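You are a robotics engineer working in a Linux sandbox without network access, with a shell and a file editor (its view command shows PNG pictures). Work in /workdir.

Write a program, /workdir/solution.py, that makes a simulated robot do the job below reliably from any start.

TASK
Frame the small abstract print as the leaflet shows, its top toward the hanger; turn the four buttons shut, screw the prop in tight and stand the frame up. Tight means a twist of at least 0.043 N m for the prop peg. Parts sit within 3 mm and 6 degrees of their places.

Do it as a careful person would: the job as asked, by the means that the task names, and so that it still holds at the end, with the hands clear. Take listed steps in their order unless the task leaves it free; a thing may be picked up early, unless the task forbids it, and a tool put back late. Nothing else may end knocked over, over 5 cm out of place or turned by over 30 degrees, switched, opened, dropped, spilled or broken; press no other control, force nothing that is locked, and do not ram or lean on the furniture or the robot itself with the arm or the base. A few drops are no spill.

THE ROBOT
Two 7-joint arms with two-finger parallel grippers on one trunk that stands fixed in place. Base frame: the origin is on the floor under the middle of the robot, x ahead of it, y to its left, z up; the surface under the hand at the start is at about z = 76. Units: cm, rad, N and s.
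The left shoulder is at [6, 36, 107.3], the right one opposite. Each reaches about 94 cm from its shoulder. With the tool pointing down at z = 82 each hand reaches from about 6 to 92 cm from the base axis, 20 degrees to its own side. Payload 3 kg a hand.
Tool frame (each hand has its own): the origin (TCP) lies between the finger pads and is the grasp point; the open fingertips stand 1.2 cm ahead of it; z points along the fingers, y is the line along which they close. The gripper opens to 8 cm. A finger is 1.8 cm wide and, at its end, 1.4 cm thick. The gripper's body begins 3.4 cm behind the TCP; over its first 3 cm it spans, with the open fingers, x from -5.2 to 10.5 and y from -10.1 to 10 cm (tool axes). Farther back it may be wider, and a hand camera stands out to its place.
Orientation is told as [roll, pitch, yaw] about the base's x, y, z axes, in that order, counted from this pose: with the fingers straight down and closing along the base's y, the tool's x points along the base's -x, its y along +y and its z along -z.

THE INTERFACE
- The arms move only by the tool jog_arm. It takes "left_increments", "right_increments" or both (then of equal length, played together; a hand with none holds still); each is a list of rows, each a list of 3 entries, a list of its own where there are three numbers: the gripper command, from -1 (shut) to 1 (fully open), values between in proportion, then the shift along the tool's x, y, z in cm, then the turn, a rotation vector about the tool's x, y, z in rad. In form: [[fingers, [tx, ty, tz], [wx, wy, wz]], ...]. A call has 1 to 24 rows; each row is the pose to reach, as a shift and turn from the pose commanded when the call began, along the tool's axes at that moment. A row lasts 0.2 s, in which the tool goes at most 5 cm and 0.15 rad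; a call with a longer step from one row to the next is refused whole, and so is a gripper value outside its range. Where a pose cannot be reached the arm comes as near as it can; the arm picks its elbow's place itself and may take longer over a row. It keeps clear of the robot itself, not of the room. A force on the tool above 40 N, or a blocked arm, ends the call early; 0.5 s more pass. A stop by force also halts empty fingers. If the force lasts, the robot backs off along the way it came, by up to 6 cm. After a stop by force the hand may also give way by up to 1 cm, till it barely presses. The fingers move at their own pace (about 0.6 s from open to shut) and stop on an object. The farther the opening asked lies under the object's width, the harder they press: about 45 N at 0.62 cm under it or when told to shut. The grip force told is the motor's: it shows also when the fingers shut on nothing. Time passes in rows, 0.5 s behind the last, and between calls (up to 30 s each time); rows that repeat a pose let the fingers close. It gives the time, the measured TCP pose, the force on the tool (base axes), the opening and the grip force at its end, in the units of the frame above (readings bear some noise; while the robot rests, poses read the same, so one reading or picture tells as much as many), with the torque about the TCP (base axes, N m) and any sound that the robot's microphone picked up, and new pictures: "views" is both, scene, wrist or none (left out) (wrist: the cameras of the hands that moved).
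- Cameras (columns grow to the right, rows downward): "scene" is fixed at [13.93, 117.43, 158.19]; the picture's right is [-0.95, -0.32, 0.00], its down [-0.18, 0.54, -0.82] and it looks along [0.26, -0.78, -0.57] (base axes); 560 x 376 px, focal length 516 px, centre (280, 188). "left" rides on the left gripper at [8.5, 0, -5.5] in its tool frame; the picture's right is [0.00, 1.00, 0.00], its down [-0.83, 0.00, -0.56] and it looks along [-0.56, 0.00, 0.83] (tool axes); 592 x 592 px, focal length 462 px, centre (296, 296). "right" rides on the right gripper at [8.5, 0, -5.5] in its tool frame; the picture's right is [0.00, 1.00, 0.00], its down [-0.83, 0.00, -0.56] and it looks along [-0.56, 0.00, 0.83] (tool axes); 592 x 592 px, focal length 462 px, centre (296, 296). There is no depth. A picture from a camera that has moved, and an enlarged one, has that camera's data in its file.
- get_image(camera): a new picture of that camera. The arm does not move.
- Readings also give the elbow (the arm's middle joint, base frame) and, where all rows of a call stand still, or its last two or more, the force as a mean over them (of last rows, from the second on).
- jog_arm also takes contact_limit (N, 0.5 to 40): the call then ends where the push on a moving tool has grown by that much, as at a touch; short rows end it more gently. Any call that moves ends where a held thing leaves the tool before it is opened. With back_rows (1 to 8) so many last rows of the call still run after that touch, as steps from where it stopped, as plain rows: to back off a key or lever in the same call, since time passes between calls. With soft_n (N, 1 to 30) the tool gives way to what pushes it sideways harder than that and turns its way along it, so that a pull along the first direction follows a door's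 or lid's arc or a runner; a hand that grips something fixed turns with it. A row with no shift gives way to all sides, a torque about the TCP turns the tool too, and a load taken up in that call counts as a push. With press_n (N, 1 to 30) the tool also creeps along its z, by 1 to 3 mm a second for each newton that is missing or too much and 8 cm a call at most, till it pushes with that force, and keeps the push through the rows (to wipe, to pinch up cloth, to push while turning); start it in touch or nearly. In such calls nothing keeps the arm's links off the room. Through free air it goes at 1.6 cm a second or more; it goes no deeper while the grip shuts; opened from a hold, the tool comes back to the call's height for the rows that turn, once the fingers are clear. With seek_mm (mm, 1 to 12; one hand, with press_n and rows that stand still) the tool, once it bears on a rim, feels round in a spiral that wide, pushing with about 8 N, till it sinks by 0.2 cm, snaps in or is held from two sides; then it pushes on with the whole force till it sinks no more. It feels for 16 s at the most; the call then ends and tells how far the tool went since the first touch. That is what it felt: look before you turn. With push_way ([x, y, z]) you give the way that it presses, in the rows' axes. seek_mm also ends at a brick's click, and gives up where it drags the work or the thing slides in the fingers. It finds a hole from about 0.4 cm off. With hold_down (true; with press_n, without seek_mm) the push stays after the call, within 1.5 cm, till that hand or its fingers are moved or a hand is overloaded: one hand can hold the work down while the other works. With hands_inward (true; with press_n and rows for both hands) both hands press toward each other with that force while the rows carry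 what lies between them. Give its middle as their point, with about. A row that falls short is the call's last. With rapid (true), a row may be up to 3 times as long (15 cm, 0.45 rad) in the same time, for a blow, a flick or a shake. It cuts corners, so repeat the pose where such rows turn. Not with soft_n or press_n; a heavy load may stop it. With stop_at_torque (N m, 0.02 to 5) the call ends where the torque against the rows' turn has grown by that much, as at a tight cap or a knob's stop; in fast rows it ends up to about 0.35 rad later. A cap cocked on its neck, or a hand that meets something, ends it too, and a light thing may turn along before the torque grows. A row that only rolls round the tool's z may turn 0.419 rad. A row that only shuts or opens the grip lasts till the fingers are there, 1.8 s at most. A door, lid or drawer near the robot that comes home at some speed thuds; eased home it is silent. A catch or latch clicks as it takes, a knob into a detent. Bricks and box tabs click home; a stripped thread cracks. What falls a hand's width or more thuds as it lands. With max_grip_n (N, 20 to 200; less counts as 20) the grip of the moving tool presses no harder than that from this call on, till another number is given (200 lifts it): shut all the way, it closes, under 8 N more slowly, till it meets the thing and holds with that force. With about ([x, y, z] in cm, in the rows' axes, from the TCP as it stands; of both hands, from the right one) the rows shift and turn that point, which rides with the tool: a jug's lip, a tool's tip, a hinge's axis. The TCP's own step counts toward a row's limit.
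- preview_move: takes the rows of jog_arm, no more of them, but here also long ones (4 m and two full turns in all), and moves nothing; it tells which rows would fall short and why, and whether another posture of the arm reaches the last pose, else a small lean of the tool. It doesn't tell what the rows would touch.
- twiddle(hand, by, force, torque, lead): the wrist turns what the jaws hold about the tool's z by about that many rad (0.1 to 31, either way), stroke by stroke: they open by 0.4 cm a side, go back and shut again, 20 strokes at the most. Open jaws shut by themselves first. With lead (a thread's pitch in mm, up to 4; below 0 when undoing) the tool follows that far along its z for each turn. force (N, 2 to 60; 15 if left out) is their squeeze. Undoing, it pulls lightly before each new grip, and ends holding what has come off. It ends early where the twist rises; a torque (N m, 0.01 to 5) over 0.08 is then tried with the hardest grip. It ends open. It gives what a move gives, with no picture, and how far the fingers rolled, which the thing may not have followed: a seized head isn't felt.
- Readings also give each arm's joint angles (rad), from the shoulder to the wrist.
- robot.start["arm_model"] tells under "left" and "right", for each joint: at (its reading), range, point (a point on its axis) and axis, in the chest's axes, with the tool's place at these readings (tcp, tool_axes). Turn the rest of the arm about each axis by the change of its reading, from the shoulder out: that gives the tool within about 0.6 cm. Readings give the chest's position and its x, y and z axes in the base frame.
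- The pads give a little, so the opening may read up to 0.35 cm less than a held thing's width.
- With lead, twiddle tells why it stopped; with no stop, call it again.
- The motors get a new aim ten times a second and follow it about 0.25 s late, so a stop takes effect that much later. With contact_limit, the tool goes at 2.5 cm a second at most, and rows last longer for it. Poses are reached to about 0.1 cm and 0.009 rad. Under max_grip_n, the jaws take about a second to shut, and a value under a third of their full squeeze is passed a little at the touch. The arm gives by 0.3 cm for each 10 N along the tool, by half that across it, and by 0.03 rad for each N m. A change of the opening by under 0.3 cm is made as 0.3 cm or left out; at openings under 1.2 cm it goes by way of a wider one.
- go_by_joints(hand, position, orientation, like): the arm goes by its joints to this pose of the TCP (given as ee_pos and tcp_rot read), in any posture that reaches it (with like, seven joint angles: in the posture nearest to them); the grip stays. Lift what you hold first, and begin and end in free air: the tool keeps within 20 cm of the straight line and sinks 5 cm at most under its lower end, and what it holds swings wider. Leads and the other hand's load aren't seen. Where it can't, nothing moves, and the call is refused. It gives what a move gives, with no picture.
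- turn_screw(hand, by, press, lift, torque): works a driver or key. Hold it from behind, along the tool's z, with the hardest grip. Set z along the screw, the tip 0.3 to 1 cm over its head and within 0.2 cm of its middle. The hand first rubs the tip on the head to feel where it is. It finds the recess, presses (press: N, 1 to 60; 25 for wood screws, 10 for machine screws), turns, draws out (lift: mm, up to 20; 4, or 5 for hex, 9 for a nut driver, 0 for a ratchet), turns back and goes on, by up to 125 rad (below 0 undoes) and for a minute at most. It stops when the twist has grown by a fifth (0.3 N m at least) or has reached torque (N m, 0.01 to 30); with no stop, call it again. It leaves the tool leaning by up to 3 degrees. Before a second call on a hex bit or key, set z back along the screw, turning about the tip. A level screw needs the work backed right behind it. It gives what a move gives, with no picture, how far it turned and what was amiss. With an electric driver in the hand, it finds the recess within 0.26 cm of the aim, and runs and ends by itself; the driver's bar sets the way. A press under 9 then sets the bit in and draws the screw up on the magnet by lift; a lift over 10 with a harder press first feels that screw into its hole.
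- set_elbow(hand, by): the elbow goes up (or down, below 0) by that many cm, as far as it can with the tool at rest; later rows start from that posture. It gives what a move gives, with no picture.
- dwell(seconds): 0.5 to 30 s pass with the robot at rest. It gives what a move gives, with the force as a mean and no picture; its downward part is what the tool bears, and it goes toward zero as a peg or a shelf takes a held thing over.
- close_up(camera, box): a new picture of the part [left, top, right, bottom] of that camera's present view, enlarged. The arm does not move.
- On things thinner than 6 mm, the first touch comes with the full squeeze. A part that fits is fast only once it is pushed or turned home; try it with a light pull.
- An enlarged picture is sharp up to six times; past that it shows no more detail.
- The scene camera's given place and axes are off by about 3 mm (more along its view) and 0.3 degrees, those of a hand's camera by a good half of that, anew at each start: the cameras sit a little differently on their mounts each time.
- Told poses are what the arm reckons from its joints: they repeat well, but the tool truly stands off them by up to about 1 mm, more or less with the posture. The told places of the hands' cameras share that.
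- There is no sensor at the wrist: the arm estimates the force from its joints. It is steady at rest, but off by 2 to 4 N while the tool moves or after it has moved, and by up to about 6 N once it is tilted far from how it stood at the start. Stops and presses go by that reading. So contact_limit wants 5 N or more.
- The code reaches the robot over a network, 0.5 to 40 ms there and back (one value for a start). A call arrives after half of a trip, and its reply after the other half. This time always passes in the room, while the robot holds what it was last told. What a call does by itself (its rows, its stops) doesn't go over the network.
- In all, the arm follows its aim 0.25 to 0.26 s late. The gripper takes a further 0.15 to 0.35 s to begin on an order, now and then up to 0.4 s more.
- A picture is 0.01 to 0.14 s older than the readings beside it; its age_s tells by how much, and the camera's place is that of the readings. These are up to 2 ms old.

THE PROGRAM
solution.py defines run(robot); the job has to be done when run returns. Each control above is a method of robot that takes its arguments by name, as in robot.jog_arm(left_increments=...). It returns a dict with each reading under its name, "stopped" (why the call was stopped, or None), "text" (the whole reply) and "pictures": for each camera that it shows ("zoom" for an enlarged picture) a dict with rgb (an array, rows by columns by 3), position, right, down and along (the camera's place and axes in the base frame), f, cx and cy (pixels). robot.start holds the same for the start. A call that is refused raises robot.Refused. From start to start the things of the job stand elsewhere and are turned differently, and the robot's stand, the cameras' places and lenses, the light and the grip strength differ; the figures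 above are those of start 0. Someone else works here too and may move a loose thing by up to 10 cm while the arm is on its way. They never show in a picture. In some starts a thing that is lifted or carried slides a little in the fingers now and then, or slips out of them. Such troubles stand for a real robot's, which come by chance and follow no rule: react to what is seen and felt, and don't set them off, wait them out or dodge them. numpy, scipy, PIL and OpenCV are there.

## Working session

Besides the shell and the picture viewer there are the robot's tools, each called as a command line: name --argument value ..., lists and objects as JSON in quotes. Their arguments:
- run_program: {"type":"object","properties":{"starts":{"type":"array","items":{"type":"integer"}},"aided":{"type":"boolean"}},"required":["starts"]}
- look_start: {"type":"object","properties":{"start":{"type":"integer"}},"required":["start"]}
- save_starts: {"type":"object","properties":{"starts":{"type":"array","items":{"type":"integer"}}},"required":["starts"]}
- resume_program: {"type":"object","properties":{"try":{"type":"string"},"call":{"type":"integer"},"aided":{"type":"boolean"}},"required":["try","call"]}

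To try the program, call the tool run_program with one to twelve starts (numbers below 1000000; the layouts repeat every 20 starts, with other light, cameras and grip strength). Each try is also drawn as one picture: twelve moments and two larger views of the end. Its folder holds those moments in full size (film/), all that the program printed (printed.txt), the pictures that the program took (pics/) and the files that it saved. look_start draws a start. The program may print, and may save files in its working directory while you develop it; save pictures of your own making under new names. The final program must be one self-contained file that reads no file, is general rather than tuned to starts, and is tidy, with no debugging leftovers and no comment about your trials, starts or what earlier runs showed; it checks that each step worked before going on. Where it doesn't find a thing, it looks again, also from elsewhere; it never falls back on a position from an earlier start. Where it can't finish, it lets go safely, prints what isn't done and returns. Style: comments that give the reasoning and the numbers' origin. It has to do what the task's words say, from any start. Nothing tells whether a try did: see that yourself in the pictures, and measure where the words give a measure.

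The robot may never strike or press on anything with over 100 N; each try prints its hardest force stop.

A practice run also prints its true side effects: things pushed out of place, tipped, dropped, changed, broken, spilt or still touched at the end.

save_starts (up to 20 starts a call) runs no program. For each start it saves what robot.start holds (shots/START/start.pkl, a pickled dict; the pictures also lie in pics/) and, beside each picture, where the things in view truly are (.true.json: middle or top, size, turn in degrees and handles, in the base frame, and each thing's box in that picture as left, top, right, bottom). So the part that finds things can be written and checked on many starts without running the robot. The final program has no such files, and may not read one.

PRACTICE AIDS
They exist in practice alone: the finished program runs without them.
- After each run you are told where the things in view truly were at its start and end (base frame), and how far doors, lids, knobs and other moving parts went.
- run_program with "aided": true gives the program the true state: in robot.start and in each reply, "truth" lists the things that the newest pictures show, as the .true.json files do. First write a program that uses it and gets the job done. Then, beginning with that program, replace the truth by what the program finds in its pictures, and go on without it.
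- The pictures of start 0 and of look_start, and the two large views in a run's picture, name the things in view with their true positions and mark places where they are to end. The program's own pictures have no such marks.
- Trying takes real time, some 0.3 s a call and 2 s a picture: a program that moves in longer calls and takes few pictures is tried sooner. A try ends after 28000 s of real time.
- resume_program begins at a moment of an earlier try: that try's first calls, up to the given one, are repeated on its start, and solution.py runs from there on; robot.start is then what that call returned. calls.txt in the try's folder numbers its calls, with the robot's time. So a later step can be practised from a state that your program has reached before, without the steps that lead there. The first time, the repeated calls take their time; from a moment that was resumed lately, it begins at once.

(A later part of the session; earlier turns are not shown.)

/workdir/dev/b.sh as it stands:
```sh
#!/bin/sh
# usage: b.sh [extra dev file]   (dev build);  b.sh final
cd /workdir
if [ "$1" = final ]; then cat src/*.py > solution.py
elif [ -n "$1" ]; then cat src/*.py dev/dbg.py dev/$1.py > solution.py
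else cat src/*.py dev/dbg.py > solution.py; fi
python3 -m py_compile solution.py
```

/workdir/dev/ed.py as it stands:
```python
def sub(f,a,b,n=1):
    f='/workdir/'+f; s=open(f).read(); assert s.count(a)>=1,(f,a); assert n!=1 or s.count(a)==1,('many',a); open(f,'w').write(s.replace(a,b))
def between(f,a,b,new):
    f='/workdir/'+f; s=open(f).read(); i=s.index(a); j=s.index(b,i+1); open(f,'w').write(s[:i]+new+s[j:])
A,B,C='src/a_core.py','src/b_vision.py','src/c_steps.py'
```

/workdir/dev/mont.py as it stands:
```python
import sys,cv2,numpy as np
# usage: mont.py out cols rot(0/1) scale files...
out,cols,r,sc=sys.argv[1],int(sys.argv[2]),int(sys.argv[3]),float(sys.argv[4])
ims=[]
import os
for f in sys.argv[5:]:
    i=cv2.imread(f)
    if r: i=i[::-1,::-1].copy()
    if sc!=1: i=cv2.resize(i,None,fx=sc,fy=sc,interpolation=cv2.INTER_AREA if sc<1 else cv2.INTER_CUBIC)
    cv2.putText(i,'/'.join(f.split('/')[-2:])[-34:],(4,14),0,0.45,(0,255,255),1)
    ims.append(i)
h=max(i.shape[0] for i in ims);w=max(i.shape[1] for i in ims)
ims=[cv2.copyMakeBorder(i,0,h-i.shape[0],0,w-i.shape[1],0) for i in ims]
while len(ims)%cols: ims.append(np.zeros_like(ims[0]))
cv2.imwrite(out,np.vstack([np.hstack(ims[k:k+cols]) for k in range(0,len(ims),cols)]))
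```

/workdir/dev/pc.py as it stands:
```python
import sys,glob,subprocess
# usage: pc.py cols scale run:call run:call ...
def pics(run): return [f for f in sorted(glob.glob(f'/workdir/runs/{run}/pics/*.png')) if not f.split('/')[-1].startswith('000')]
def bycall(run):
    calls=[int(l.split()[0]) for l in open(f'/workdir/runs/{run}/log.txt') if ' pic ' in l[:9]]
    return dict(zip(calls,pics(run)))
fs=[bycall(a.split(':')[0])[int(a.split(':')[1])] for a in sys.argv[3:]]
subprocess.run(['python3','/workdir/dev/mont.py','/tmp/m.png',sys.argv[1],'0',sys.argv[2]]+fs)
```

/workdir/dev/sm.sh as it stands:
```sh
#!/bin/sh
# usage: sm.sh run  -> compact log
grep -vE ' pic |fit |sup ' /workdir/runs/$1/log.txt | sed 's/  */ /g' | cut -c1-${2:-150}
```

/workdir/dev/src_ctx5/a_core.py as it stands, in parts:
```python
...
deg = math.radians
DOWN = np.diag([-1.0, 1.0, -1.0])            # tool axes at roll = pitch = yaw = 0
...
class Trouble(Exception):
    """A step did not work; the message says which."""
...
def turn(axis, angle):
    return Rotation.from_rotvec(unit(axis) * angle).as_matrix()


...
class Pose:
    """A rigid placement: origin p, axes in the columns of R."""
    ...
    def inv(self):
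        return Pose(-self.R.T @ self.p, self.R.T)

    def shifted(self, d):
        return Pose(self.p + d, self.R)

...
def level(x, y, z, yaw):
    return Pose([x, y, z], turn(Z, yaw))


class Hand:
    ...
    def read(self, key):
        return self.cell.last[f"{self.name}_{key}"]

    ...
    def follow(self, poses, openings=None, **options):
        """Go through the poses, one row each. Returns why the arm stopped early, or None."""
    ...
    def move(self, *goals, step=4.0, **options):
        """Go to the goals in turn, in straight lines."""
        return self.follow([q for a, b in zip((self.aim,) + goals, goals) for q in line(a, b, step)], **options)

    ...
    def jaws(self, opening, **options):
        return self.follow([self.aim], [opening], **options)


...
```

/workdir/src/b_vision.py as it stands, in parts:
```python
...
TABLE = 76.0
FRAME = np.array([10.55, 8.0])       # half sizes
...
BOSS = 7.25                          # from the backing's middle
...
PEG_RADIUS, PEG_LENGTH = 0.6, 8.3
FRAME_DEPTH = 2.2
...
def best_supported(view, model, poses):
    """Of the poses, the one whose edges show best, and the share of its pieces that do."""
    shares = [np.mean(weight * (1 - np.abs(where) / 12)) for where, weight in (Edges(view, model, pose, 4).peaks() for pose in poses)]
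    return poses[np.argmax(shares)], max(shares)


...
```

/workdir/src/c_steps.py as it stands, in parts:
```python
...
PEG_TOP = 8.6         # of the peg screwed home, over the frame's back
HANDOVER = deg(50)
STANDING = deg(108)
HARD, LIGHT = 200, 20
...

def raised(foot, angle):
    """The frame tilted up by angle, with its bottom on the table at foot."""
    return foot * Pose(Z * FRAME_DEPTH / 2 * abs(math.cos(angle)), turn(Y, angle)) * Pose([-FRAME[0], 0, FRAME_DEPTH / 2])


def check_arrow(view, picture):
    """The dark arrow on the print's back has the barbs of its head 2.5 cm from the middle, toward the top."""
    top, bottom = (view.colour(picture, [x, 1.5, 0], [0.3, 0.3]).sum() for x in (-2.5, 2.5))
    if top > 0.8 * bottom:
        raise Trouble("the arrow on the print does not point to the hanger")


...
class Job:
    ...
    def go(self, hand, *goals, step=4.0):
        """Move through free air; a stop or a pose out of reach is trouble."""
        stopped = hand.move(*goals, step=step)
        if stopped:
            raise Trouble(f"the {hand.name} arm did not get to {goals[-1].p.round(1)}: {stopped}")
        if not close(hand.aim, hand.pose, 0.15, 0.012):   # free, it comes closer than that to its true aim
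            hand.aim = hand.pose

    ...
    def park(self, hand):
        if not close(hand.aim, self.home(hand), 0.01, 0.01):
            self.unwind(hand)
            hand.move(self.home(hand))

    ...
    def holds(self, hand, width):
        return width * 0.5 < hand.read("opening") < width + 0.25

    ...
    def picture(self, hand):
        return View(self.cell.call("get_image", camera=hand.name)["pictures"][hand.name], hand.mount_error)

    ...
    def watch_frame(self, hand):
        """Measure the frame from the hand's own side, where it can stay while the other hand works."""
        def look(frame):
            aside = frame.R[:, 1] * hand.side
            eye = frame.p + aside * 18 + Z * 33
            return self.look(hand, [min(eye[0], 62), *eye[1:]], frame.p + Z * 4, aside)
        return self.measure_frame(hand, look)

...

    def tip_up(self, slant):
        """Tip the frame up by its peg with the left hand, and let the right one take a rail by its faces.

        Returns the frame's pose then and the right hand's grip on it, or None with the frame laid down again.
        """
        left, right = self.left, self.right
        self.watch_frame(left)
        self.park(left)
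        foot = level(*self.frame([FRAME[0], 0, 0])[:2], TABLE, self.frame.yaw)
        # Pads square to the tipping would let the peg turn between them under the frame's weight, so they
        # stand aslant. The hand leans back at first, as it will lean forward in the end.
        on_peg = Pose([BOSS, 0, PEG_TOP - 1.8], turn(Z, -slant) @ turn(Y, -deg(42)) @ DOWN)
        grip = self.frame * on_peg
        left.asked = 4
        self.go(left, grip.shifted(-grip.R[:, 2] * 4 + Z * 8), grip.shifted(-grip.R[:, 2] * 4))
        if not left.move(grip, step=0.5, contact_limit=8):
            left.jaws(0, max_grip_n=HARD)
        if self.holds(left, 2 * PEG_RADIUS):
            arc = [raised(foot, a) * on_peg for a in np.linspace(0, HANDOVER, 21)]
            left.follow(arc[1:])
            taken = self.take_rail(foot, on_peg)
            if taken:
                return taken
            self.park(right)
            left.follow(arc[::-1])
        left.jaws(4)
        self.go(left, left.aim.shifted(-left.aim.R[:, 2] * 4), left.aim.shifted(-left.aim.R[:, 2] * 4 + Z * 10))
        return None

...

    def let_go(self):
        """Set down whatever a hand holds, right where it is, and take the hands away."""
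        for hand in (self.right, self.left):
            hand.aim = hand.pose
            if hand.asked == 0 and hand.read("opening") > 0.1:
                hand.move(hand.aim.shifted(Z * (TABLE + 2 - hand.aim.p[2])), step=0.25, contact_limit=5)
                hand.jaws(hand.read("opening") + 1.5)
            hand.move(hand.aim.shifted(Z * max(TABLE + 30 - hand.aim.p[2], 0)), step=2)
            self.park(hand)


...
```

```bash
cd /workdir; cp -r src dev/src_ctx6; cat > /tmp/e1.py <<'E'
exec(open('/workdir/dev/ed.py').read())
between(C,'def raised(foot, angle):','def check_arrow','''def raised(foot, pitch, roll=0.0):
    """The frame with its bottom left corner on the table at foot, its right side raised by roll and its top by pitch."""
    heel = Z * FRAME_DEPTH * max(-math.cos(pitch), 0)    # past upright it stands on its back edge
    return foot * Pose(heel, turn(Y, pitch) @ turn(X, -roll)) * Pose(-CORNER)


''')
sub(C,"HANDOVER = deg(50)\n","HANDOVER = deg(40)\nCORNER = np.array([*FRAME, -FRAME_DEPTH])\n")
between(C,'    def tip_up(self, slant):','    def let_go(self):','''    def tip_up(self):
        """Roll the frame onto its left rail by the peg, till the right hand can take the other rail by its faces.

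        Sideways, because the pads then lie square to the load and nothing twists the peg. Returns the frame's
        pose and the right hand's grip on it, or None with the frame laid down again.
        """
        left, right = self.left, self.right
        self.watch_frame(left)
        self.park(left)
        # Aimed 1 mm low, the left rail keeps to the table all along.
        foot = level(*self.frame(CORNER)[:2], TABLE, self.frame.yaw)
        on_peg = Pose([BOSS, 0, PEG_TOP - 1.8], DOWN)
        grip = self.frame * on_peg
        left.asked = 4
        self.go(left, grip.shifted(Z * 12), grip.shifted(Z * 4))
        if not left.move(grip, step=0.5, contact_limit=8):
            left.jaws(0, max_grip_n=HARD)
        if self.holds(left, 2 * PEG_RADIUS):
            arc = [raised(foot.shifted(-Z * 0.1 * s), 0, HANDOVER * s) * on_peg for s in np.linspace(0, 1, 17)]
            taken = not left.follow(arc[1:]) and self.take_rail(foot, on_peg)
            if taken:
                return taken
            self.park(right)
            left.follow(arc[::-1])
        left.jaws(4)
        self.go(left, left.aim.shifted(Z * 12))
        return None

    def take_rail(self, foot, on_peg):
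        """Held near its top right corner, the frame has its weight right between the hand and its foot."""
        right = self.right
        on_rail = Pose([2 - FRAME[0], 0.6 - FRAME[1], -FRAME_DEPTH / 2], np.array([-X, Z, Y]).T)
        grip = raised(foot, 0, HANDOVER) * on_rail
        back = -grip.R[:, 2]
        right.asked = 8
        self.go(right, grip.shifted(back * 10 + Z * 8 + X * max(40 - grip.p[0], 0)), grip.shifted(back * 7))
        # The peg gives a little between the pads, so the frame lags behind the hand.
        lags = [Pose(on_peg.p, turn(X, lag)) * Pose(-on_peg.p) for lag in np.radians(np.arange(-3, 10, 0.5))]
        tilted, share = best_supported(self.picture(right), flank_edges, [self.left.pose * on_peg.inv() * lag for lag in lags])
        if share < 0.3:
            return None
        grip = tilted * on_rail
        self.go(right, grip.shifted(back * 3))
        if not right.move(grip, step=0.5, contact_limit=10):
            right.jaws(0, max_grip_n=HARD)
        if self.holds(right, FRAME_DEPTH):
            return tilted, on_rail
        right.jaws(8)
        self.go(right, grip.shifted(back * 7))
        return None

    def stand_up(self):
        """The left hand tips the frame up till the right one can take it over and stand it."""
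        left, right = self.left, self.right
        taken = self.tip_up() or self.tip_up() or self.tip_up()
        if not taken:
            raise Trouble("the frame could not be tipped up")
        tilted, on_rail = taken
        left.jaws(4)
        self.go(left, left.aim.shifted(-left.aim.R[:, 2] * 4))
        left.move(left.aim.shifted([-4, 6, 12]))
        self.park(left)
        start = level(*tilted(CORNER)[:2], TABLE, tilted.yaw)
        roll = math.acos(tilted.R[2, 2])
        shift = X * min(self.bench[0] + 10 - start.p[0], 0)   # the peg has to end short of the leaflet
        right.follow([raised(start.shifted(shift * s + Z * 0.2 * s), STANDING * s, roll * max(1 - 1.8 * s, 0)) * on_rail for s in np.linspace(0, 1, 37)])
        right.move(right.aim.shifted(-Z * 0.2), step=0.1)
        right.follow([right.aim] * 3, [2.6, 3.2, 8])
        self.go(right, right.aim.shifted(-right.aim.R[:, 2] * 8), step=1.5)
        stands = [raised(start.shifted(shift + X * d), STANDING + deg(1)) for d in np.arange(-1.5, 1.6, 0.15)]
        if best_supported(self.picture(right), flank_edges, stands)[1] < 0.3:
            raise Trouble("the frame does not stand")
        self.go(right, right.aim.shifted(Z * 10 - Y * 5))
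        self.park(right)

''')
E
python3 /tmp/e1.py; dev/b.sh d30; ls runs | tail -30; for r in runs/040_start{29,38,32,37} runs/037_start11; do echo $r; grep -n 'park<screw_in_peg' $r/log.txt | tail -1 | cut -c1-100; done; sed -n 1,5p dev/t1.py; python3 dev/t1.py
```

```text
035_start9
036_start1
036_start17
036_start3
036_start4
036_start5
036_start9
037_start10
037_start11
037_start6
037_start7
037_start8
037_start9
038_start11
039_start20
039_start32
039_start33
039_start34
039_start35
039_start36
039_start38
039_start39
040_start20
040_start29
040_start32
040_start34
040_start35
040_start37
040_start38
040_start39
runs/040_start29
441:259 r jog park<screw_in_peg [ 34.89 -50.04 116.62] F [1.2 1.8 0.3] w 4.03 q [-0.2, -0.6, -0.1, 2
runs/040_start38
482:262 r jog park<screw_in_peg [ 34.98 -49.99 116.72] F [-3.  -0.2 -2.9] w 4.01 q [-0.2, -0.6, -0.1
runs/040_start32
451:250 r jog park<screw_in_peg [ 34.95 -50.07 116.72] F [0.7 0.9 1.6] w 4.03 q [-0.2, -0.6, -0.1, 2
runs/040_start37
462:250 r jog park<screw_in_peg [ 35.01 -49.91 116.69] F [-0.8  2.1  0.5] w 4.03 q [-0.2, -0.6, -0.1
runs/037_start11
410:252 r jog park<screw_in_peg [ 34.99 -36.01 116.64] F [-0.6  3.3  0.3] w 4.03 q [-0.1, -0.7, 0.1,
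exec(open('/workdir/dev/kin.py').read())
for k in range(20):
    l=L[k]
    def f(n,y=True):
        t=l.get(n)
 0 fr  51.3  15.6   83 |pane  48.0  50.0  -90 |mnt  48.0  34.0 |prt  45.9  -6.7  -89 |bk  46.1 -22.7   91 |peg  58.8 -14.5 |btl  63.0  55.0 |lf       -      
 1 fr  43.1   6.0   80 |pane  36.3  40.7  -88 |mnt  36.9  24.7 |prt  37.0 -13.8  -89 |bk  37.3 -29.8   91 |peg  49.8 -21.6 |btl  53.0  45.0 |lf       -      
 2 fr  61.2  18.2   89 |pane  50.4  51.7  -89 |mnt  50.8  35.7 |prt  52.3  -4.7  -95 |bk  50.9 -20.7   85 |peg  64.3 -13.7 |btl  68.0  55.0 |lf       -      
 3 fr  65.6   4.6   91 |pane  57.3  38.8  -92 |mnt  56.7  22.8 |prt  57.2 -18.0  -90 |bk  57.3 -34.0   90 |peg  69.9 -26.0 |btl  73.0  45.0 |lf       -      
 4 fr  38.6   1.2  -89 |pane  37.7  37.0  -89 |mnt  37.9  21.0 |prt  37.3 -18.6  -89 |bk  37.7 -34.5   92 |peg  50.1 -26.3 |btl  53.0  40.0 |lf  75.0   6.8
 5 fr  53.0  20.0   90 |pane  46.0  53.1  -92 |mnt  45.5  37.1 |prt  46.3   2.5  -88 |bk  47.0 -13.5   92 |peg  59.3  -5.1 |btl  63.0  60.0 |lf       -      
 6 fr  54.9  15.7   89 |pane  47.5  51.9  -95 |mnt  46.2  35.9 |prt  46.5  -3.6  -89 |bk  46.7 -19.6   91 |peg  59.3 -11.4 |btl       -       |lf       -      
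 7 fr  50.4   4.3   94 |pane  47.3  40.3  -89 |mnt  47.7  24.3 |prt  46.0 -13.0  -90 |bk  46.1 -29.0   90 |peg  58.8 -20.9 |btl  63.0  45.0 |lf       -      
 8 fr  55.7   5.1  -89 |pane  41.5  41.6  -91 |mnt  41.3  25.6 |prt  40.8 -18.6  -89 |bk  41.2 -34.6   91 |peg  53.7 -26.2 |btl  58.0  45.0 |lf       -      
 9 fr  74.2   5.7   87 |pane  66.0  40.4  -85 |mnt  67.4  24.5 |prt  66.4 -13.5  -87 |bk  67.4 -29.4   93 |peg  79.6 -20.9 |btl       -       |lf       -      
10 fr  59.8   1.5   92 |pane  52.7  38.2  -90 |mnt  52.8  22.2 |prt  51.1 -19.2  -89 |bk  51.4 -35.2   91 |peg  63.9 -26.8 |btl  68.0  40.0 |lf       -      
11 fr  50.0   1.7   97 |pane  41.0  36.7  -87 |mnt  41.8  20.7 |prt  41.3 -21.6  -92 |bk  40.7 -37.6   88 |peg  53.6 -29.9 |btl  58.0  40.0 |lf  80.1   6.2
12 fr  37.4  17.0   89 |pane  32.2  51.1  -90 |mnt  32.1  35.1 |prt  31.0  -4.3  -92 |bk  30.4 -20.3   88 |peg  43.5 -12.8 |btl  48.0  55.0 |lf       -      
13 fr  35.8  12.1   75 |pane  32.1  48.4  -91 |mnt  32.0  32.4 |prt  31.6 -12.6  -90 |bk  31.5 -28.6   90 |peg  44.4 -20.7 |btl  48.0  50.0 |lf       -      
14 fr  60.7   6.4  -95 |pane  45.9  43.0  -87 |mnt  46.6  27.0 |prt  47.1 -14.9  -89 |bk  47.5 -30.9   91 |peg  59.9 -22.5 |btl  63.0  45.0 |lf       -      
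15 fr  59.3   9.7   85 |pane  52.0  45.3  -88 |mnt  52.6  29.3 |prt  51.0 -10.4  -87 |bk  51.9 -26.3   93 |peg  64.1 -17.8 |btl  68.0  50.0 |lf       -      
16 fr  56.0  17.3   90 |pane  45.9  53.1  -87 |mnt  46.9  37.2 |prt  45.7   0.1  -89 |bk  45.9 -15.9   91 |peg  58.5  -7.6 |btl  63.0  60.0 |lf       -      
17 fr  31.9   1.5  -87 |pane  30.7  35.1  -91 |mnt  30.5  19.1 |prt  31.9 -16.0  -92 |bk  31.4 -31.9   88 |peg  44.3 -24.2 |btl  48.0  40.0 |lf       -      
18 fr  51.8   8.5   82 |pane  41.0  47.9  -86 |mnt  42.1  31.9 |prt  40.9 -11.2  -89 |bk  41.3 -27.2   91 |peg  53.9 -19.0 |btl  58.0  50.0 |lf       -      
19 fr  52.1   3.8  -84 |pane  37.2  38.2  -95 |mnt  35.9  22.3 |prt  36.5 -20.3  -90 |bk  36.6 -36.3   90 |peg  49.2 -28.1 |btl  53.0  40.0 |lf       -      
```

resume_program --try "040_start29" --call 259 --aided true

```text
start 29: the program ran to its end; ended at 708 s after 49 calls; force stops 0; side effects: none; picture: runs/041_start29/film.png
truly, at the start (base frame, cm): small photo frame middle [74.2, 5.7, 77.1], turned 87.0 degrees; small pane middle [66.0, 40.4, 78.7], turned -85.0 degrees; window mount middle [67.4, 24.5, 78.7], turned -85.0 degrees; small abstract print middle [66.4, -13.5, 78.7], turned -87.0 degrees; small backing board middle [67.4, -29.4, 79.2], turned 93.0 degrees; prop peg middle [79.6, -20.9, 80.7], turned -87.0 degrees; print board middle [69.4, -21.3, 77.6], turned -87.0 degrees; spray bottle trigger middle [82.4, 48.6, 98.5], turned to -0.0 degrees (shut 0.0, open 20.0); pane board middle [66.7, 32.4, 77.3], turned -85.0 degrees; upper left turn button middle [69.3, -1.3, 78.6], turned to 0.0 degrees (shut 0.0, open 180.0); spray bottle middle [83.0, 45.0, 89.5], turned -80.0 degrees; upper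 right turn button middle [68.0, 13.2, 78.6], turned to 0.0 degrees (shut 0.0, open 180.0); lower left turn button middle [79.8, -1.8, 78.6], turned to 0.0 degrees (shut 0.0, open 180.0); lower right turn button middle [78.5, 12.7, 78.6], turned to 0.0 degrees (shut 0.0, open 180.0)
truly, at the end (base frame, cm): small photo frame middle [78.0, 5.7, 86.3], turned 98.0 degrees; small pane middle [77.9, 5.7, 86.2], turned -82.0 degrees; window mount middle [78.2, 5.8, 86.1], turned -82.0 degrees; small abstract print middle [78.5, 5.8, 86.0], turned -82.0 degrees; small backing board middle [79.3, 5.9, 86.0], turned 98.0 degrees; prop peg middle [80.9, 6.1, 77.7], turned -80.0 degrees
truly, parts that move: spray bottle trigger turns from 0 (shut) to 20 (open) degrees: -0 at the start, -0 to -0 on the way, -0 at the end; upper left turn button turns from 0 (shut) to 180 (open) degrees: 0 at the start, 0 to 90.3 on the way, 90.3 at the end; upper right turn button turns from 0 (shut) to 180 (open) degrees: 0 at the start, 0 to 91.7 on the way, 91.7 at the end; lower left turn button turns from 0 (shut) to 180 (open) degrees: 0 at the start, 0 to 87.4 on the way, 87.4 at the end; lower right turn button turns from 0 (shut) to 180 (open) degrees: 0 at the start, 0 to 91.9 on the way, 91.9 at the end; left table drawer slides from 0 (shut) to 340 (open) mm: 0 at the start, 0 to 0 on the way, 0 at the end; right table drawer slides from 0 (shut) to 340 (open) mm: 0 at the start, 0 to 0 on the way, 0 at the end
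tilt 31/0.19 tilt 38/0.88 tilt 109/0.72
```

resume_program --try "040_start37" --call 250 --aided true

```text
start 37: the program ran to its end; ended at 648 s after 32 calls; force stops 0; side effects: none; picture: runs/042_start37/film.png
truly, at the start (base frame, cm): small photo frame middle [31.9, 1.5, 77.1], turned -87.0 degrees; small pane middle [30.7, 35.1, 78.7], turned -91.0 degrees; window mount middle [30.5, 19.1, 78.7], turned -91.0 degrees; small abstract print middle [31.9, -16.0, 78.7], turned -92.0 degrees; small backing board middle [31.4, -31.9, 79.2], turned 88.0 degrees; prop peg middle [44.3, -24.2, 80.7], turned -92.0 degrees; framing leaflet middle [69.1, 6.3, 88.4], turned -88.0 degrees; tumbler middle [63.0, 31.0, 80.6], turned -90.0 degrees; marker cap middle [57.5, 28.0, 76.9], turned -108.0 degrees; desk lamp middle [71.6, 37.5, 98.8], turned -78.0 degrees; dry-wipe marker middle [52.6, 29.6, 76.9], turned -108.0 degrees; spray bottle trigger middle [47.4, 43.6, 98.5], turned to -0.0 degrees (shut 0.0, open 20.0); spray bottle middle [48.0, 40.0, 89.5], turned -80.0 degrees; desk lamp switch middle [79.6, 34.4, 78.2], slid to -0.0 (shut 0.0, open 0.2); checked cloth middle [54.9, -38.2, 76.6], its own corners [[61.4, -42.8, 76.5], [63.1, -45.6, 76.3], [63.6, -45.0, 76.1], [55.2, -37.1, 77.0]], 26% lying open; upper left turn button middle [36.1, 8.9, 78.6], turned to 0.0 degrees (shut 0.0, open 180.0)
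truly, at the end (base frame, cm): small photo frame middle [48.9, -1.8, 86.3], turned 88.0 degrees; small pane middle [48.8, -1.8, 86.2], turned -92.0 degrees; window mount middle [49.1, -1.7, 86.1], turned -92.0 degrees; small abstract print middle [49.4, -1.7, 86.0], turned -92.0 degrees; small backing board middle [50.2, -1.8, 86.0], turned 88.0 degrees; prop peg middle [51.8, -1.8, 77.7], turned -88.0 degrees; spray bottle trigger middle [47.4, 43.6, 98.5], turned to -0.0 degrees (shut 0.0, open 20.0); spray bottle middle [48.0, 40.0, 89.5], turned -80.0 degrees
truly, parts that move: spray bottle trigger turns from 0 (shut) to 20 (open) degrees: -0 at the start, -0 to -0 on the way, -0 at the end; desk lamp switch slides from 0 (shut) to 2 (open) mm: -0 at the start, -0 to -0 on the way, -0 at the end; upper left turn button turns from 0 (shut) to 180 (open) degrees: 0 at the start, 0 to 90.3 on the way, 90.3 at the end; upper right turn button turns from 0 (shut) to 180 (open) degrees: 0 at the start, 0 to 92.1 on the way, 92.1 at the end; lower left turn button turns from 0 (shut) to 180 (open) degrees: 0 at the start, 0 to 89.9 on the way, 89.9 at the end; lower right turn button turns from 0 (shut) to 180 (open) degrees: 0 at the start, 0 to 92 on the way, 92 at the end; left table drawer slides from 0 (shut) to 340 (open) mm: 0 at the start, 0 to 0 on the way, 0 at the end
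tilt 38/0.71 tilt 109/0.76
```

```bash
cd /workdir; dev/sm.sh 041_start29 170 | tail -75
```

```text
7 l jog park<tip_up [ 34.96 49.93 116.62] F [-2.1 -0.4 -0.4] w 7.99 q [-0.2, -0.6, -0.1, 2.4, -0.1, 1.6, -0.3] 
 T printB [69.4, -21.3, 77.6] -87.0 0 [76.0, 79.2]
8 l jog tip_up<stand_up [69.71 4. 89. ] F [-0.2 0.4 0. ] w 4.0 q [0.3, 0.7, 0.3, 1.5, -0.2, 0.9, 0.7] 
9 l jog tip_up<stand_up [69.69 4.12 85.03] F [0.7 0.1 0.2] w 4.0 q [0.3, 0.8, 0.2, 1.5, -0.2, 0.9, 0.7] 
10 l jog tip_up<stand_up [69.69 4.12 85.03] F [ 0.8 -0.1 0.3] w 1.18 q [0.3, 0.8, 0.2, 1.5, -0.2, 0.9, 0.7] 
 T frame [63.6, 6.2, 79.7] 106.0 19 [76.0, 83.5]
 T pane [63.7, 6.3, 79.7] -74.0 19 [77.4, 81.9]
 T mount [63.7, 6.4, 79.9] -74.0 19 [77.7, 82.2]
 T print [63.5, 6.4, 80.3] -74.0 160 [78.0, 82.6]
 T backing [63.5, 6.7, 81.0] 106.0 20 [78.2, 83.8]
 T peg [70.1, 10.1, 84.9] -80.0 21 [80.8, 88.9]
11 l jog tip_up<stand_up [69.11 11.65 88.52] F [ 1.6 -3.7 11.6] w 1.29 q [-0.5, 0.8, 0.8, 1.9, 0.3, 0.5, -0.0] 
12 r jog take_rail<tip_up [54.58 -5.57 91.36] F [3.5 3.4 4. ] w 7.99 q [0.3, 0.3, 0.1, 2.2, 1.3, 0.8, -0.7] 
14 r jog unwind<park [ 34.91 -36.06 116.6 ] F [ 0.4 1.3 -1.1] w 7.99 q [-0.0, -0.7, 0.0, 2.4, 0.0, 1.6, -0.0] 
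15 r go_ unwind<park [ 34.91 -36.02 116.63] F [ 0.7 3.1 -0.3] w 7.99 q [-0.1, -0.7, 0.1, 2.4, 0.0, 1.6, -0.1] 
16 r jog park<tip_up [ 35.02 -49.99 116.63] F [1. 1.3 0.2] w 7.99 q [-0.2, -0.6, -0.1, 2.4, -0.2, 1.6, -0.3] 
 T frame [63.5, 3.4, 77.1] 98.0 0 [76.0, 78.3]
 T pane [63.6, 3.5, 77.1] -82.0 0 [77.0, 77.3]
 T mount [63.6, 3.5, 77.4] -82.0 0 [77.2, 77.6]
 T print [63.4, 3.4, 77.7] -81.0 180 [77.5, 77.8]
 T backing [63.6, 3.3, 78.5] 98.0 0 [77.8, 79.1]
 T peg [70.7, 4.4, 82.6] -87.0 0 [78.5, 86.7]
17 l jog tip_up<stand_up [70.09 4.2 86.49] F [-0.1 6. 22.8] w 1.11 q [0.3, 0.8, 0.2, 1.5, -0.2, 0.9, 0.7] 
18 l jog tip_up<stand_up [70.04 4.17 86.59] F [-0.4 -0.4 0.1] w 4.0 q [0.3, 0.8, 0.2, 1.5, -0.2, 0.9, 0.7] 
19 l jog tip_up<stand_up [69.69 4.13 97.05] F [-1.3 0.3 -1.9] w 4.0 q [0.3, 0.6, 0.3, 1.5, -0.2, 1.1, 0.7] 
20 l jog measure<measure_frame [ 61.03 19.86 101.16] F [ 1.4 -0.6 0.1] w 4.0 q [-0.3, 0.2, 0.4, 2.2, 1.3, 1.2, 0.9] 
22 l jog unwind<park [ 35.02 12. 116.65] F [ 0.3 1.6 -1.3] w 4.0 q [-0.1, -0.6, 0.6, 2.2, 0.4, 1.6, 0.3] 
23 l go_ unwind<park [ 34.94 12.01 116.68] F [-0.2 0.7 -0.5] w 4.0 q [0.0, -0.5, 0.5, 2.2, 0.3, 1.6, 0.4] 
24 l jog park<tip_up [ 34.9 50.04 116.58] F [-1. 0. 0.4] w 4.0 q [-0.2, -0.6, -0.1, 2.4, -0.2, 1.6, -0.3] 
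25 l jog tip_up<stand_up [70.68 4.35 89.1 ] F [-1.1 0.8 0.5] w 4.0 q [0.2, 0.7, 0.3, 1.5, -0.2, 1.0, 0.7] 
26 l jog tip_up<stand_up [70.64 4.31 85.04] F [-0.7 0.8 1.4] w 4.0 q [0.3, 0.8, 0.3, 1.5, -0.2, 0.9, 0.7] 
27 l jog tip_up<stand_up [70.65 4.31 85.03] F [-0.8 0.8 1.3] w 1.18 q [0.3, 0.8, 0.3, 1.5, -0.2, 0.9, 0.7] 
 T frame [63.2, 5.9, 81.9] 98.0 38 [76.0, 87.7]
 T pane [63.2, 6.0, 81.8] -82.0 38 [77.7, 85.8]
 T mount [63.2, 6.2, 82.0] -82.0 38 [77.9, 86.0]
 T print [63.0, 6.3, 82.2] -81.0 142 [78.2, 86.3]
 T backing [63.0, 6.8, 82.9] 99.0 39 [78.4, 87.4]
 T peg [69.8, 10.5, 86.1] -88.0 39 [82.5, 89.8]
28 l jog tip_up<stand_up [69.55 11.91 87.96] F [ 1.2 -1.7 -0.5] w 1.18 q [-0.5, 0.8, 0.8, 1.9, 0.3, 0.4, 0.0] 
29 r jog take_rail<tip_up [56.22 -6.2 91.24] F [0.1 2.2 2.3] w 7.99 q [0.2, 0.3, 0.1, 2.1, 1.2, 0.9, -0.7] 
31 r jog take_rail<tip_up [55.74 -3.22 88.07] F [3.5 3.5 3.3] w 7.99 q [0.3, 0.4, 0.2, 2.1, 1.3, 0.9, -0.8] 
32 r jog take_rail<tip_up [55.43 -0.85 86.23] F [4.2 5. 2.7] w 7.99 q [0.3, 0.5, 0.2, 2.1, 1.3, 0.8, -0.8] 
33 r jog take_rail<tip_up [55.43 -0.87 86.21] F [4.6 4.9 2.8] w 2.18 q [0.3, 0.5, 0.2, 2.1, 1.3, 0.8, -0.8] 
34 l jog stand_up [69.54 11.95 87.95] F [-1.1 -0.3 0. ] w 4.0 q [-0.5, 0.8, 0.8, 1.9, 0.3, 0.5, 0.0] 
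35 l jog stand_up [69.21 14.48 91. ] F [ 0.4 -0.5 -1.1] w 4.0 q [-0.5, 0.7, 0.9, 1.9, 0.3, 0.5, -0.0] 
36 l jog stand_up [ 65.19 20.5 102.99] F [ 0.6 0.5 -1.4] w 4.0 q [-0.9, 0.4, 1.1, 2.1, 0.5, 0.8, -0.1] 
37 l jog unwind<park [ 34.95 11.97 116.64] F [-0.5 0.9 -0.8] w 4.0 q [-0.6, -0.9, 0.9, 2.2, 0.6, 1.8, 0.0] 
38 l go_ unwind<park [ 34.96 12.01 116.65] F [-0.6 2.1 -0.8] w 4.0 q [0.0, -0.5, 0.5, 2.2, 0.3, 1.6, 0.4] 
39 l jog park<stand_up [ 35.02 49.93 116.64] F [0. 0.6 0.3] w 4.0 q [-0.2, -0.6, -0.1, 2.4, -0.1, 1.6, -0.3] 
 T frame [70.9, 4.7, 86.3] 98.0 69 [76.0, 96.5]
 T pane [70.9, 4.8, 86.2] -82.0 69 [77.8, 94.5]
 T mount [71.2, 4.8, 86.3] -82.0 69 [77.9, 94.6]
 T print [71.4, 4.9, 86.5] -82.0 111 [78.1, 94.8]
 T backing [72.2, 5.0, 86.7] 98.0 69 [78.1, 95.2]
 T peg [78.6, 5.9, 81.4] -84.0 69 [79.3, 83.4]
40 r jog stand_up [68.86 -2.86 94.42] F [3.8 2.8 0.4] w 2.18 q [0.0, 0.8, 0.2, 1.6, 1.5, 1.4, 0.4] 
 T frame [77.7, 5.5, 86.4] 98.0 108 [76.0, 96.8]
 T pane [77.6, 5.6, 86.3] -82.0 108 [77.8, 94.8]
 T mount [77.9, 5.7, 86.2] -82.0 108 [77.7, 94.7]
 T print [78.2, 5.7, 86.1] -82.0 72 [77.6, 94.6]
 T backing [79.0, 5.8, 85.9] 98.0 108 [77.2, 94.5]
 T peg [80.7, 6.0, 77.7] -80.0 108 [75.8, 79.6]
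41 r jog stand_up [81.33 -1.15 94.69] F [2. 3.4 2.9] w 2.18 q [0.1, 1.5, 0.2, 0.4, 1.4, 1.5, 1.6] 
42 r jog stand_up [81.31 -1.05 94.71] F [3.6 3.9 4. ] w 2.18 q [0.1, 1.5, 0.2, 0.4, 1.4, 1.5, 1.5] 
 T frame [78.0, 5.7, 86.3] 98.0 109 [76.0, 96.7]
 T pane [77.9, 5.7, 86.2] -82.0 109 [77.8, 94.7]
 T mount [78.2, 5.8, 86.1] -82.0 109 [77.7, 94.6]
 T print [78.5, 5.8, 86.0] -82.0 71 [77.6, 94.5]
 T backing [79.3, 5.9, 86.0] 98.0 109 [77.3, 94.6]
43 r jog stand_up [81.32 -1.06 94.75] F [3. 3.7 3.3] w 7.99 q [0.1, 1.5, 0.2, 0.4, 1.4, 1.5, 1.5] 
44 r jog stand_up [82.37 -8.94 94.55] F [3.4 5.3 4. ] w 7.99 q [0.0, 1.5, 0.2, 0.5, 1.4, 1.6, 1.5] 
46 r jog stand_up [ 82.51 -13.97 104.44] F [3.3 5.9 1.8] w 7.99 q [-0.1, 1.2, 0.2, 0.8, 1.3, 1.6, 1.6] 
47 r jog unwind<park [ 34.97 -36.05 116.61] F [2. 0.8 0.2] w 7.99 q [-0.0, -0.7, 0.0, 2.4, 0.0, 1.6, -0.0] 
48 r go_ unwind<park [ 34.93 -35.95 116.69] F [0.5 2.3 1.4] w 7.99 q [-0.1, -0.7, 0.1, 2.4, 0.0, 1.7, -0.1] 
49 r jog park<stand_up [ 34.94 -49.94 116.66] F [1.8 0.6 0.2] w 7.99 q [-0.2, -0.6, -0.1, 2.4, -0.2, 1.6, -0.3] 
```

View /workdir/runs/041_start29/film.png

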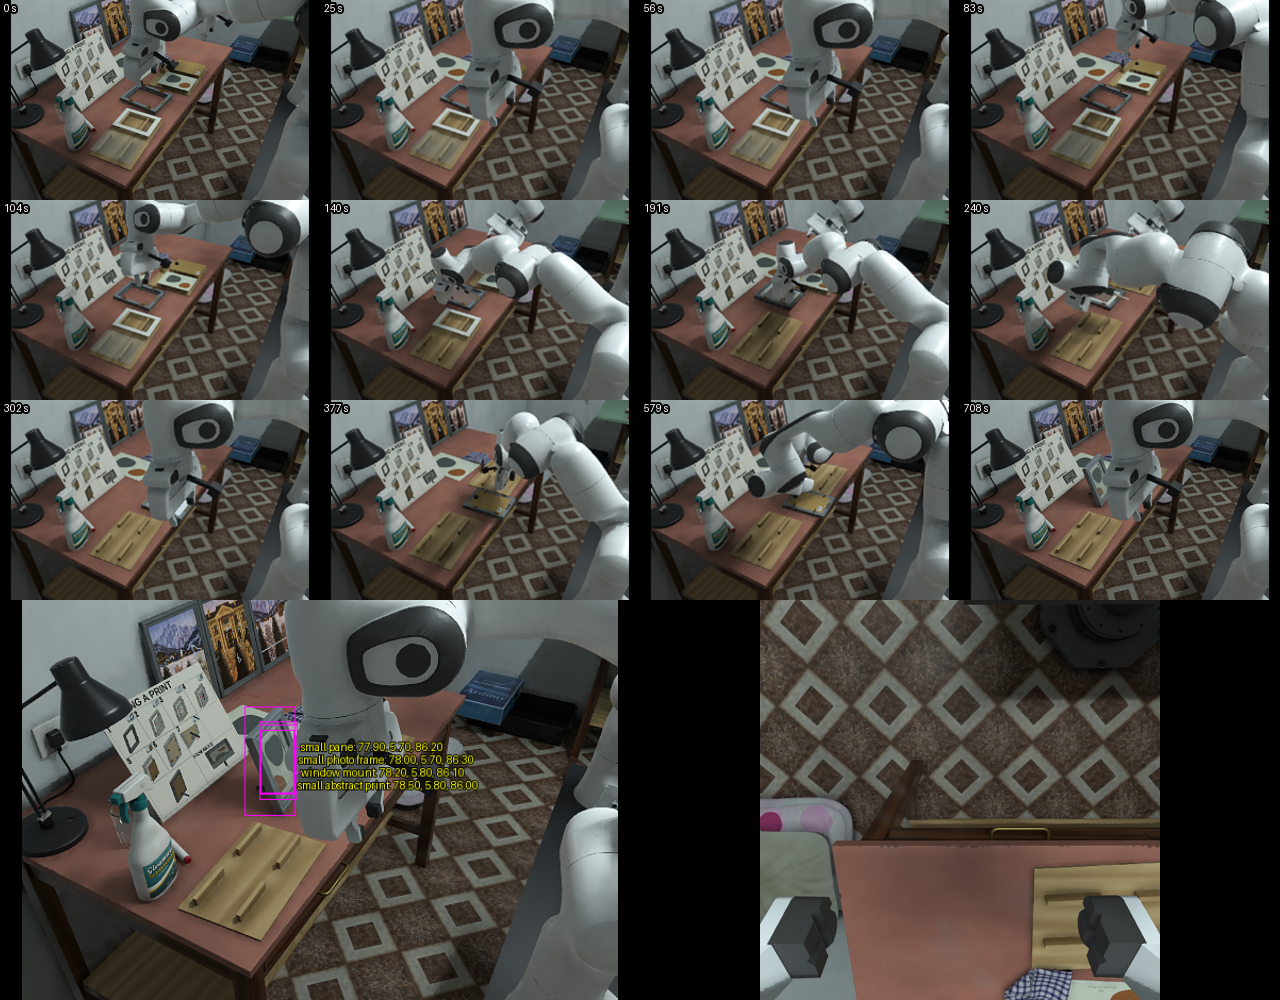

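```bash
cd /workdir; dev/sm.sh 041_start29 170 | head -24; python3 dev/pc.py 3 0.8 041_start29:13 041_start29:30 041_start29:45; grep -n "peg" runs/040_start29/log.txt | tail -30 | cut -c1-150; ls runs/041_start29 runs/041_start29/film
```

```text
 T frame [62.5, 3.6, 77.1] 95.0 0 [76.0, 78.3]
 T pane [62.6, 3.5, 77.1] -85.0 0 [77.0, 77.3]
 T mount [62.6, 3.6, 77.4] -85.0 0 [77.2, 77.5]
 T print [62.5, 3.5, 77.7] -85.0 180 [77.5, 77.8]
 T backing [62.5, 3.5, 78.5] 95.0 0 [77.8, 79.1]
 T peg [69.8, 4.2, 82.7] -90.0 0 [78.6, 86.8]
1 l jog find [ 37.17 4.93 120.84] F [ 0.4 0.2 -2.1] w 7.99 q [0.2, -0.3, 0.4, 2.0, 0.2, 1.6, 0.6] 
 T paneB [66.7, 32.5, 77.3] -85.0 0 [76.0, 78.6]
3 l jog measure<measure_frame [ 60.84 20.03 101.18] F [ 0.7 -1.4 0.6] w 7.99 q [-0.1, 0.2, 0.1, 2.2, 1.3, 1.2, 0.8] 
5 l jog unwind<park [ 35.05 11.96 116.67] F [-0.4 -0.4 -0.4] w 7.99 q [0.2, -0.5, 0.3, 2.2, 0.3, 1.6, 0.5] 
6 l go_ unwind<park [ 34.97 12.04 116.67] F [-0.5 -0.3 -0.1] w 7.99 q [0.0, -0.5, 0.5, 2.2, 0.3, 1.6, 0.4] 
7 l jog park<tip_up [ 34.96 49.93 116.62] F [-2.1 -0.4 -0.4] w 7.99 q [-0.2, -0.6, -0.1, 2.4, -0.1, 1.6, -0.3] 
 T printB [69.4, -21.3, 77.6] -87.0 0 [76.0, 79.2]
8 l jog tip_up<stand_up [69.71 4. 89. ] F [-0.2 0.4 0. ] w 4.0 q [0.3, 0.7, 0.3, 1.5, -0.2, 0.9, 0.7] 
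9 l jog tip_up<stand_up [69.69 4.12 85.03] F [0.7 0.1 0.2] w 4.0 q [0.3, 0.8, 0.2, 1.5, -0.2, 0.9, 0.7] 
10 l jog tip_up<stand_up [69.69 4.12 85.03] F [ 0.8 -0.1 0.3] w 1.18 q [0.3, 0.8, 0.2, 1.5, -0.2, 0.9, 0.7] 
 T frame [63.6, 6.2, 79.7] 106.0 19 [76.0, 83.5]
 T pane [63.7, 6.3, 79.7] -74.0 19 [77.4, 81.9]
 T mount [63.7, 6.4, 79.9] -74.0 19 [77.7, 82.2]
 T print [63.5, 6.4, 80.3] -74.0 160 [78.0, 82.6]
 T backing [63.5, 6.7, 81.0] 106.0 20 [78.2, 83.8]
 T peg [70.1, 10.1, 84.9] -80.0 21 [80.8, 88.9]
11 l jog tip_up<stand_up [69.11 11.65 88.52] F [ 1.6 -3.7 11.6] w 1.29 q [-0.5, 0.8, 0.8, 1.9, 0.3, 0.5, -0.0] 
12 r jog take_rail<tip_up [54.58 -5.57 91.36] F [3.5 3.4 4. ] w 7.99 q [0.3, 0.3, 0.1, 2.2, 1.3, 0.8, -0.7] 
399:241 r jog screw_in_peg [69.83  4.14 90.88] F [ 0.5 -0.1 -2.4] w 1.18 q [0.6, 0.8, -0.1, 1.2, 0.1, 1.1, 0.8] 
400:      T peg [69.9, 4.2, 84.6] -102.0 0 [80.4, 88.7]
401:242 r jog screw_in_peg [69.88  4.21 87.72] F [ 1.2  1.3 -1.5] w 1.18 q [0.6, 0.9, -0.1, 1.2, 0.1, 1.0, 0.8] 
402:243 pic left peg_miss<screw_in_peg
405:244 pic right peg_miss<screw_in_peg
408:    pegmiss [-0.01 -0.09  0.  ]
409:245 r jog screw_in_peg [69.91  4.1  87.69] F [ 2.1  1.  -2. ] w 1.18 q [0.6, 0.9, -0.1, 1.2, 0.1, 1.0, 0.8] 
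410:246 pic left peg_miss<screw_in_peg
413:247 pic right peg_miss<screw_in_peg
416:    pegmiss [-0.05  0.02  0.  ]
417:      T peg [69.9, 4.1, 83.6] -102.0 0 [79.4, 87.7]
418:248 r jog screw_in_peg [69.89  4.09 86.71] F [ 2.3  2.9 -0.5] w 1.18 q [0.6, 0.9, -0.1, 1.2, 0.1, 1.0, 0.8] 
419:      T peg [69.9, 4.2, 83.0] -102.0 0 [78.9, 87.2]
420:249 r jog screw_in_peg [69.94  4.15 86.19] F [-1.5  1.8  6.9] w 1.18 q [0.6, 0.9, -0.1, 1.2, 0.1, 1.0, 0.8] 
421:250 pic left peg_miss<screw_in_peg
424:251 pic right peg_miss<screw_in_peg
427:    pegmiss [ 0.02 -0.02  0.  ]
428:      T peg [69.9, 4.1, 82.8] 61.0 0 [78.7, 86.9]
429:252 r twi screw_in_peg [69.86  4.17 86.09] F [-2.   2.9 -1.5] w 2.04 q [0.6, 0.9, -0.1, 1.2, 0.1, 1.0, 1.1] 
431:      T peg [69.8, 4.2, 82.7] -92.0 0 [78.6, 86.8]
432:253 r twi screw_in_peg [69.85  4.14 85.98] F [-0.2  0.5 -2. ] w 1.92 q [0.4, 0.9, 0.2, 1.2, -0.2, 1.0, -0.3] the twist at the wrist rose to the to
434:      T peg [69.8, 4.2, 82.7] -90.0 0 [78.6, 86.8]
435:254 r twi screw_in_peg [69.83  4.15 85.97] F [ 0.1  1.5 -1.4] w 1.92 q [0.4, 0.9, 0.2, 1.2, -0.2, 1.0, -0.2] the twist at the wrist rose to the to
437:255 r jog screw_in_peg [69.83  4.16 85.97] F [ 0.1  1.3 -1.4] w 4.03 q [0.4, 0.9, 0.2, 1.2, -0.2, 1.0, -0.2] 
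438:256 r jog screw_in_peg [69.81  4.09 94.01] F [ 1.5  1.9 -1.8] w 4.03 q [0.4, 0.8, 0.2, 1.2, -0.2, 1.1, -0.2] 
441:259 r jog park<screw_in_peg [ 34.89 -50.04 116.62] F [1.2 1.8 0.3] w 4.03 q [-0.2, -0.6, -0.1, 2.4, -0.2, 1.6, -0.3] 
456:      T peg [75.2, 4.7, 83.1] -76.0 40 [79.5, 86.7]
469:      T peg [69.9, 4.7, 82.9] -81.0 3 [78.8, 87.1]
498:      T peg [75.1, 7.1, 83.0] -74.0 48 [79.7, 86.3]
518:      T peg [78.0, 7.9, 79.3] -64.0 90 [78.5, 80.1]
runs/041_start29:
calls.txt
film
film.png
log.txt
pics
printed.txt
solution.py

runs/041_start29/film:
00_0s.png
01_25s.png
02_56s.png
03_83s.png
04_104s.png
05_140s.png
06_191s.png
07_240s.png
08_302s.png
09_377s.png
10_579s.png
11_708s.png
```

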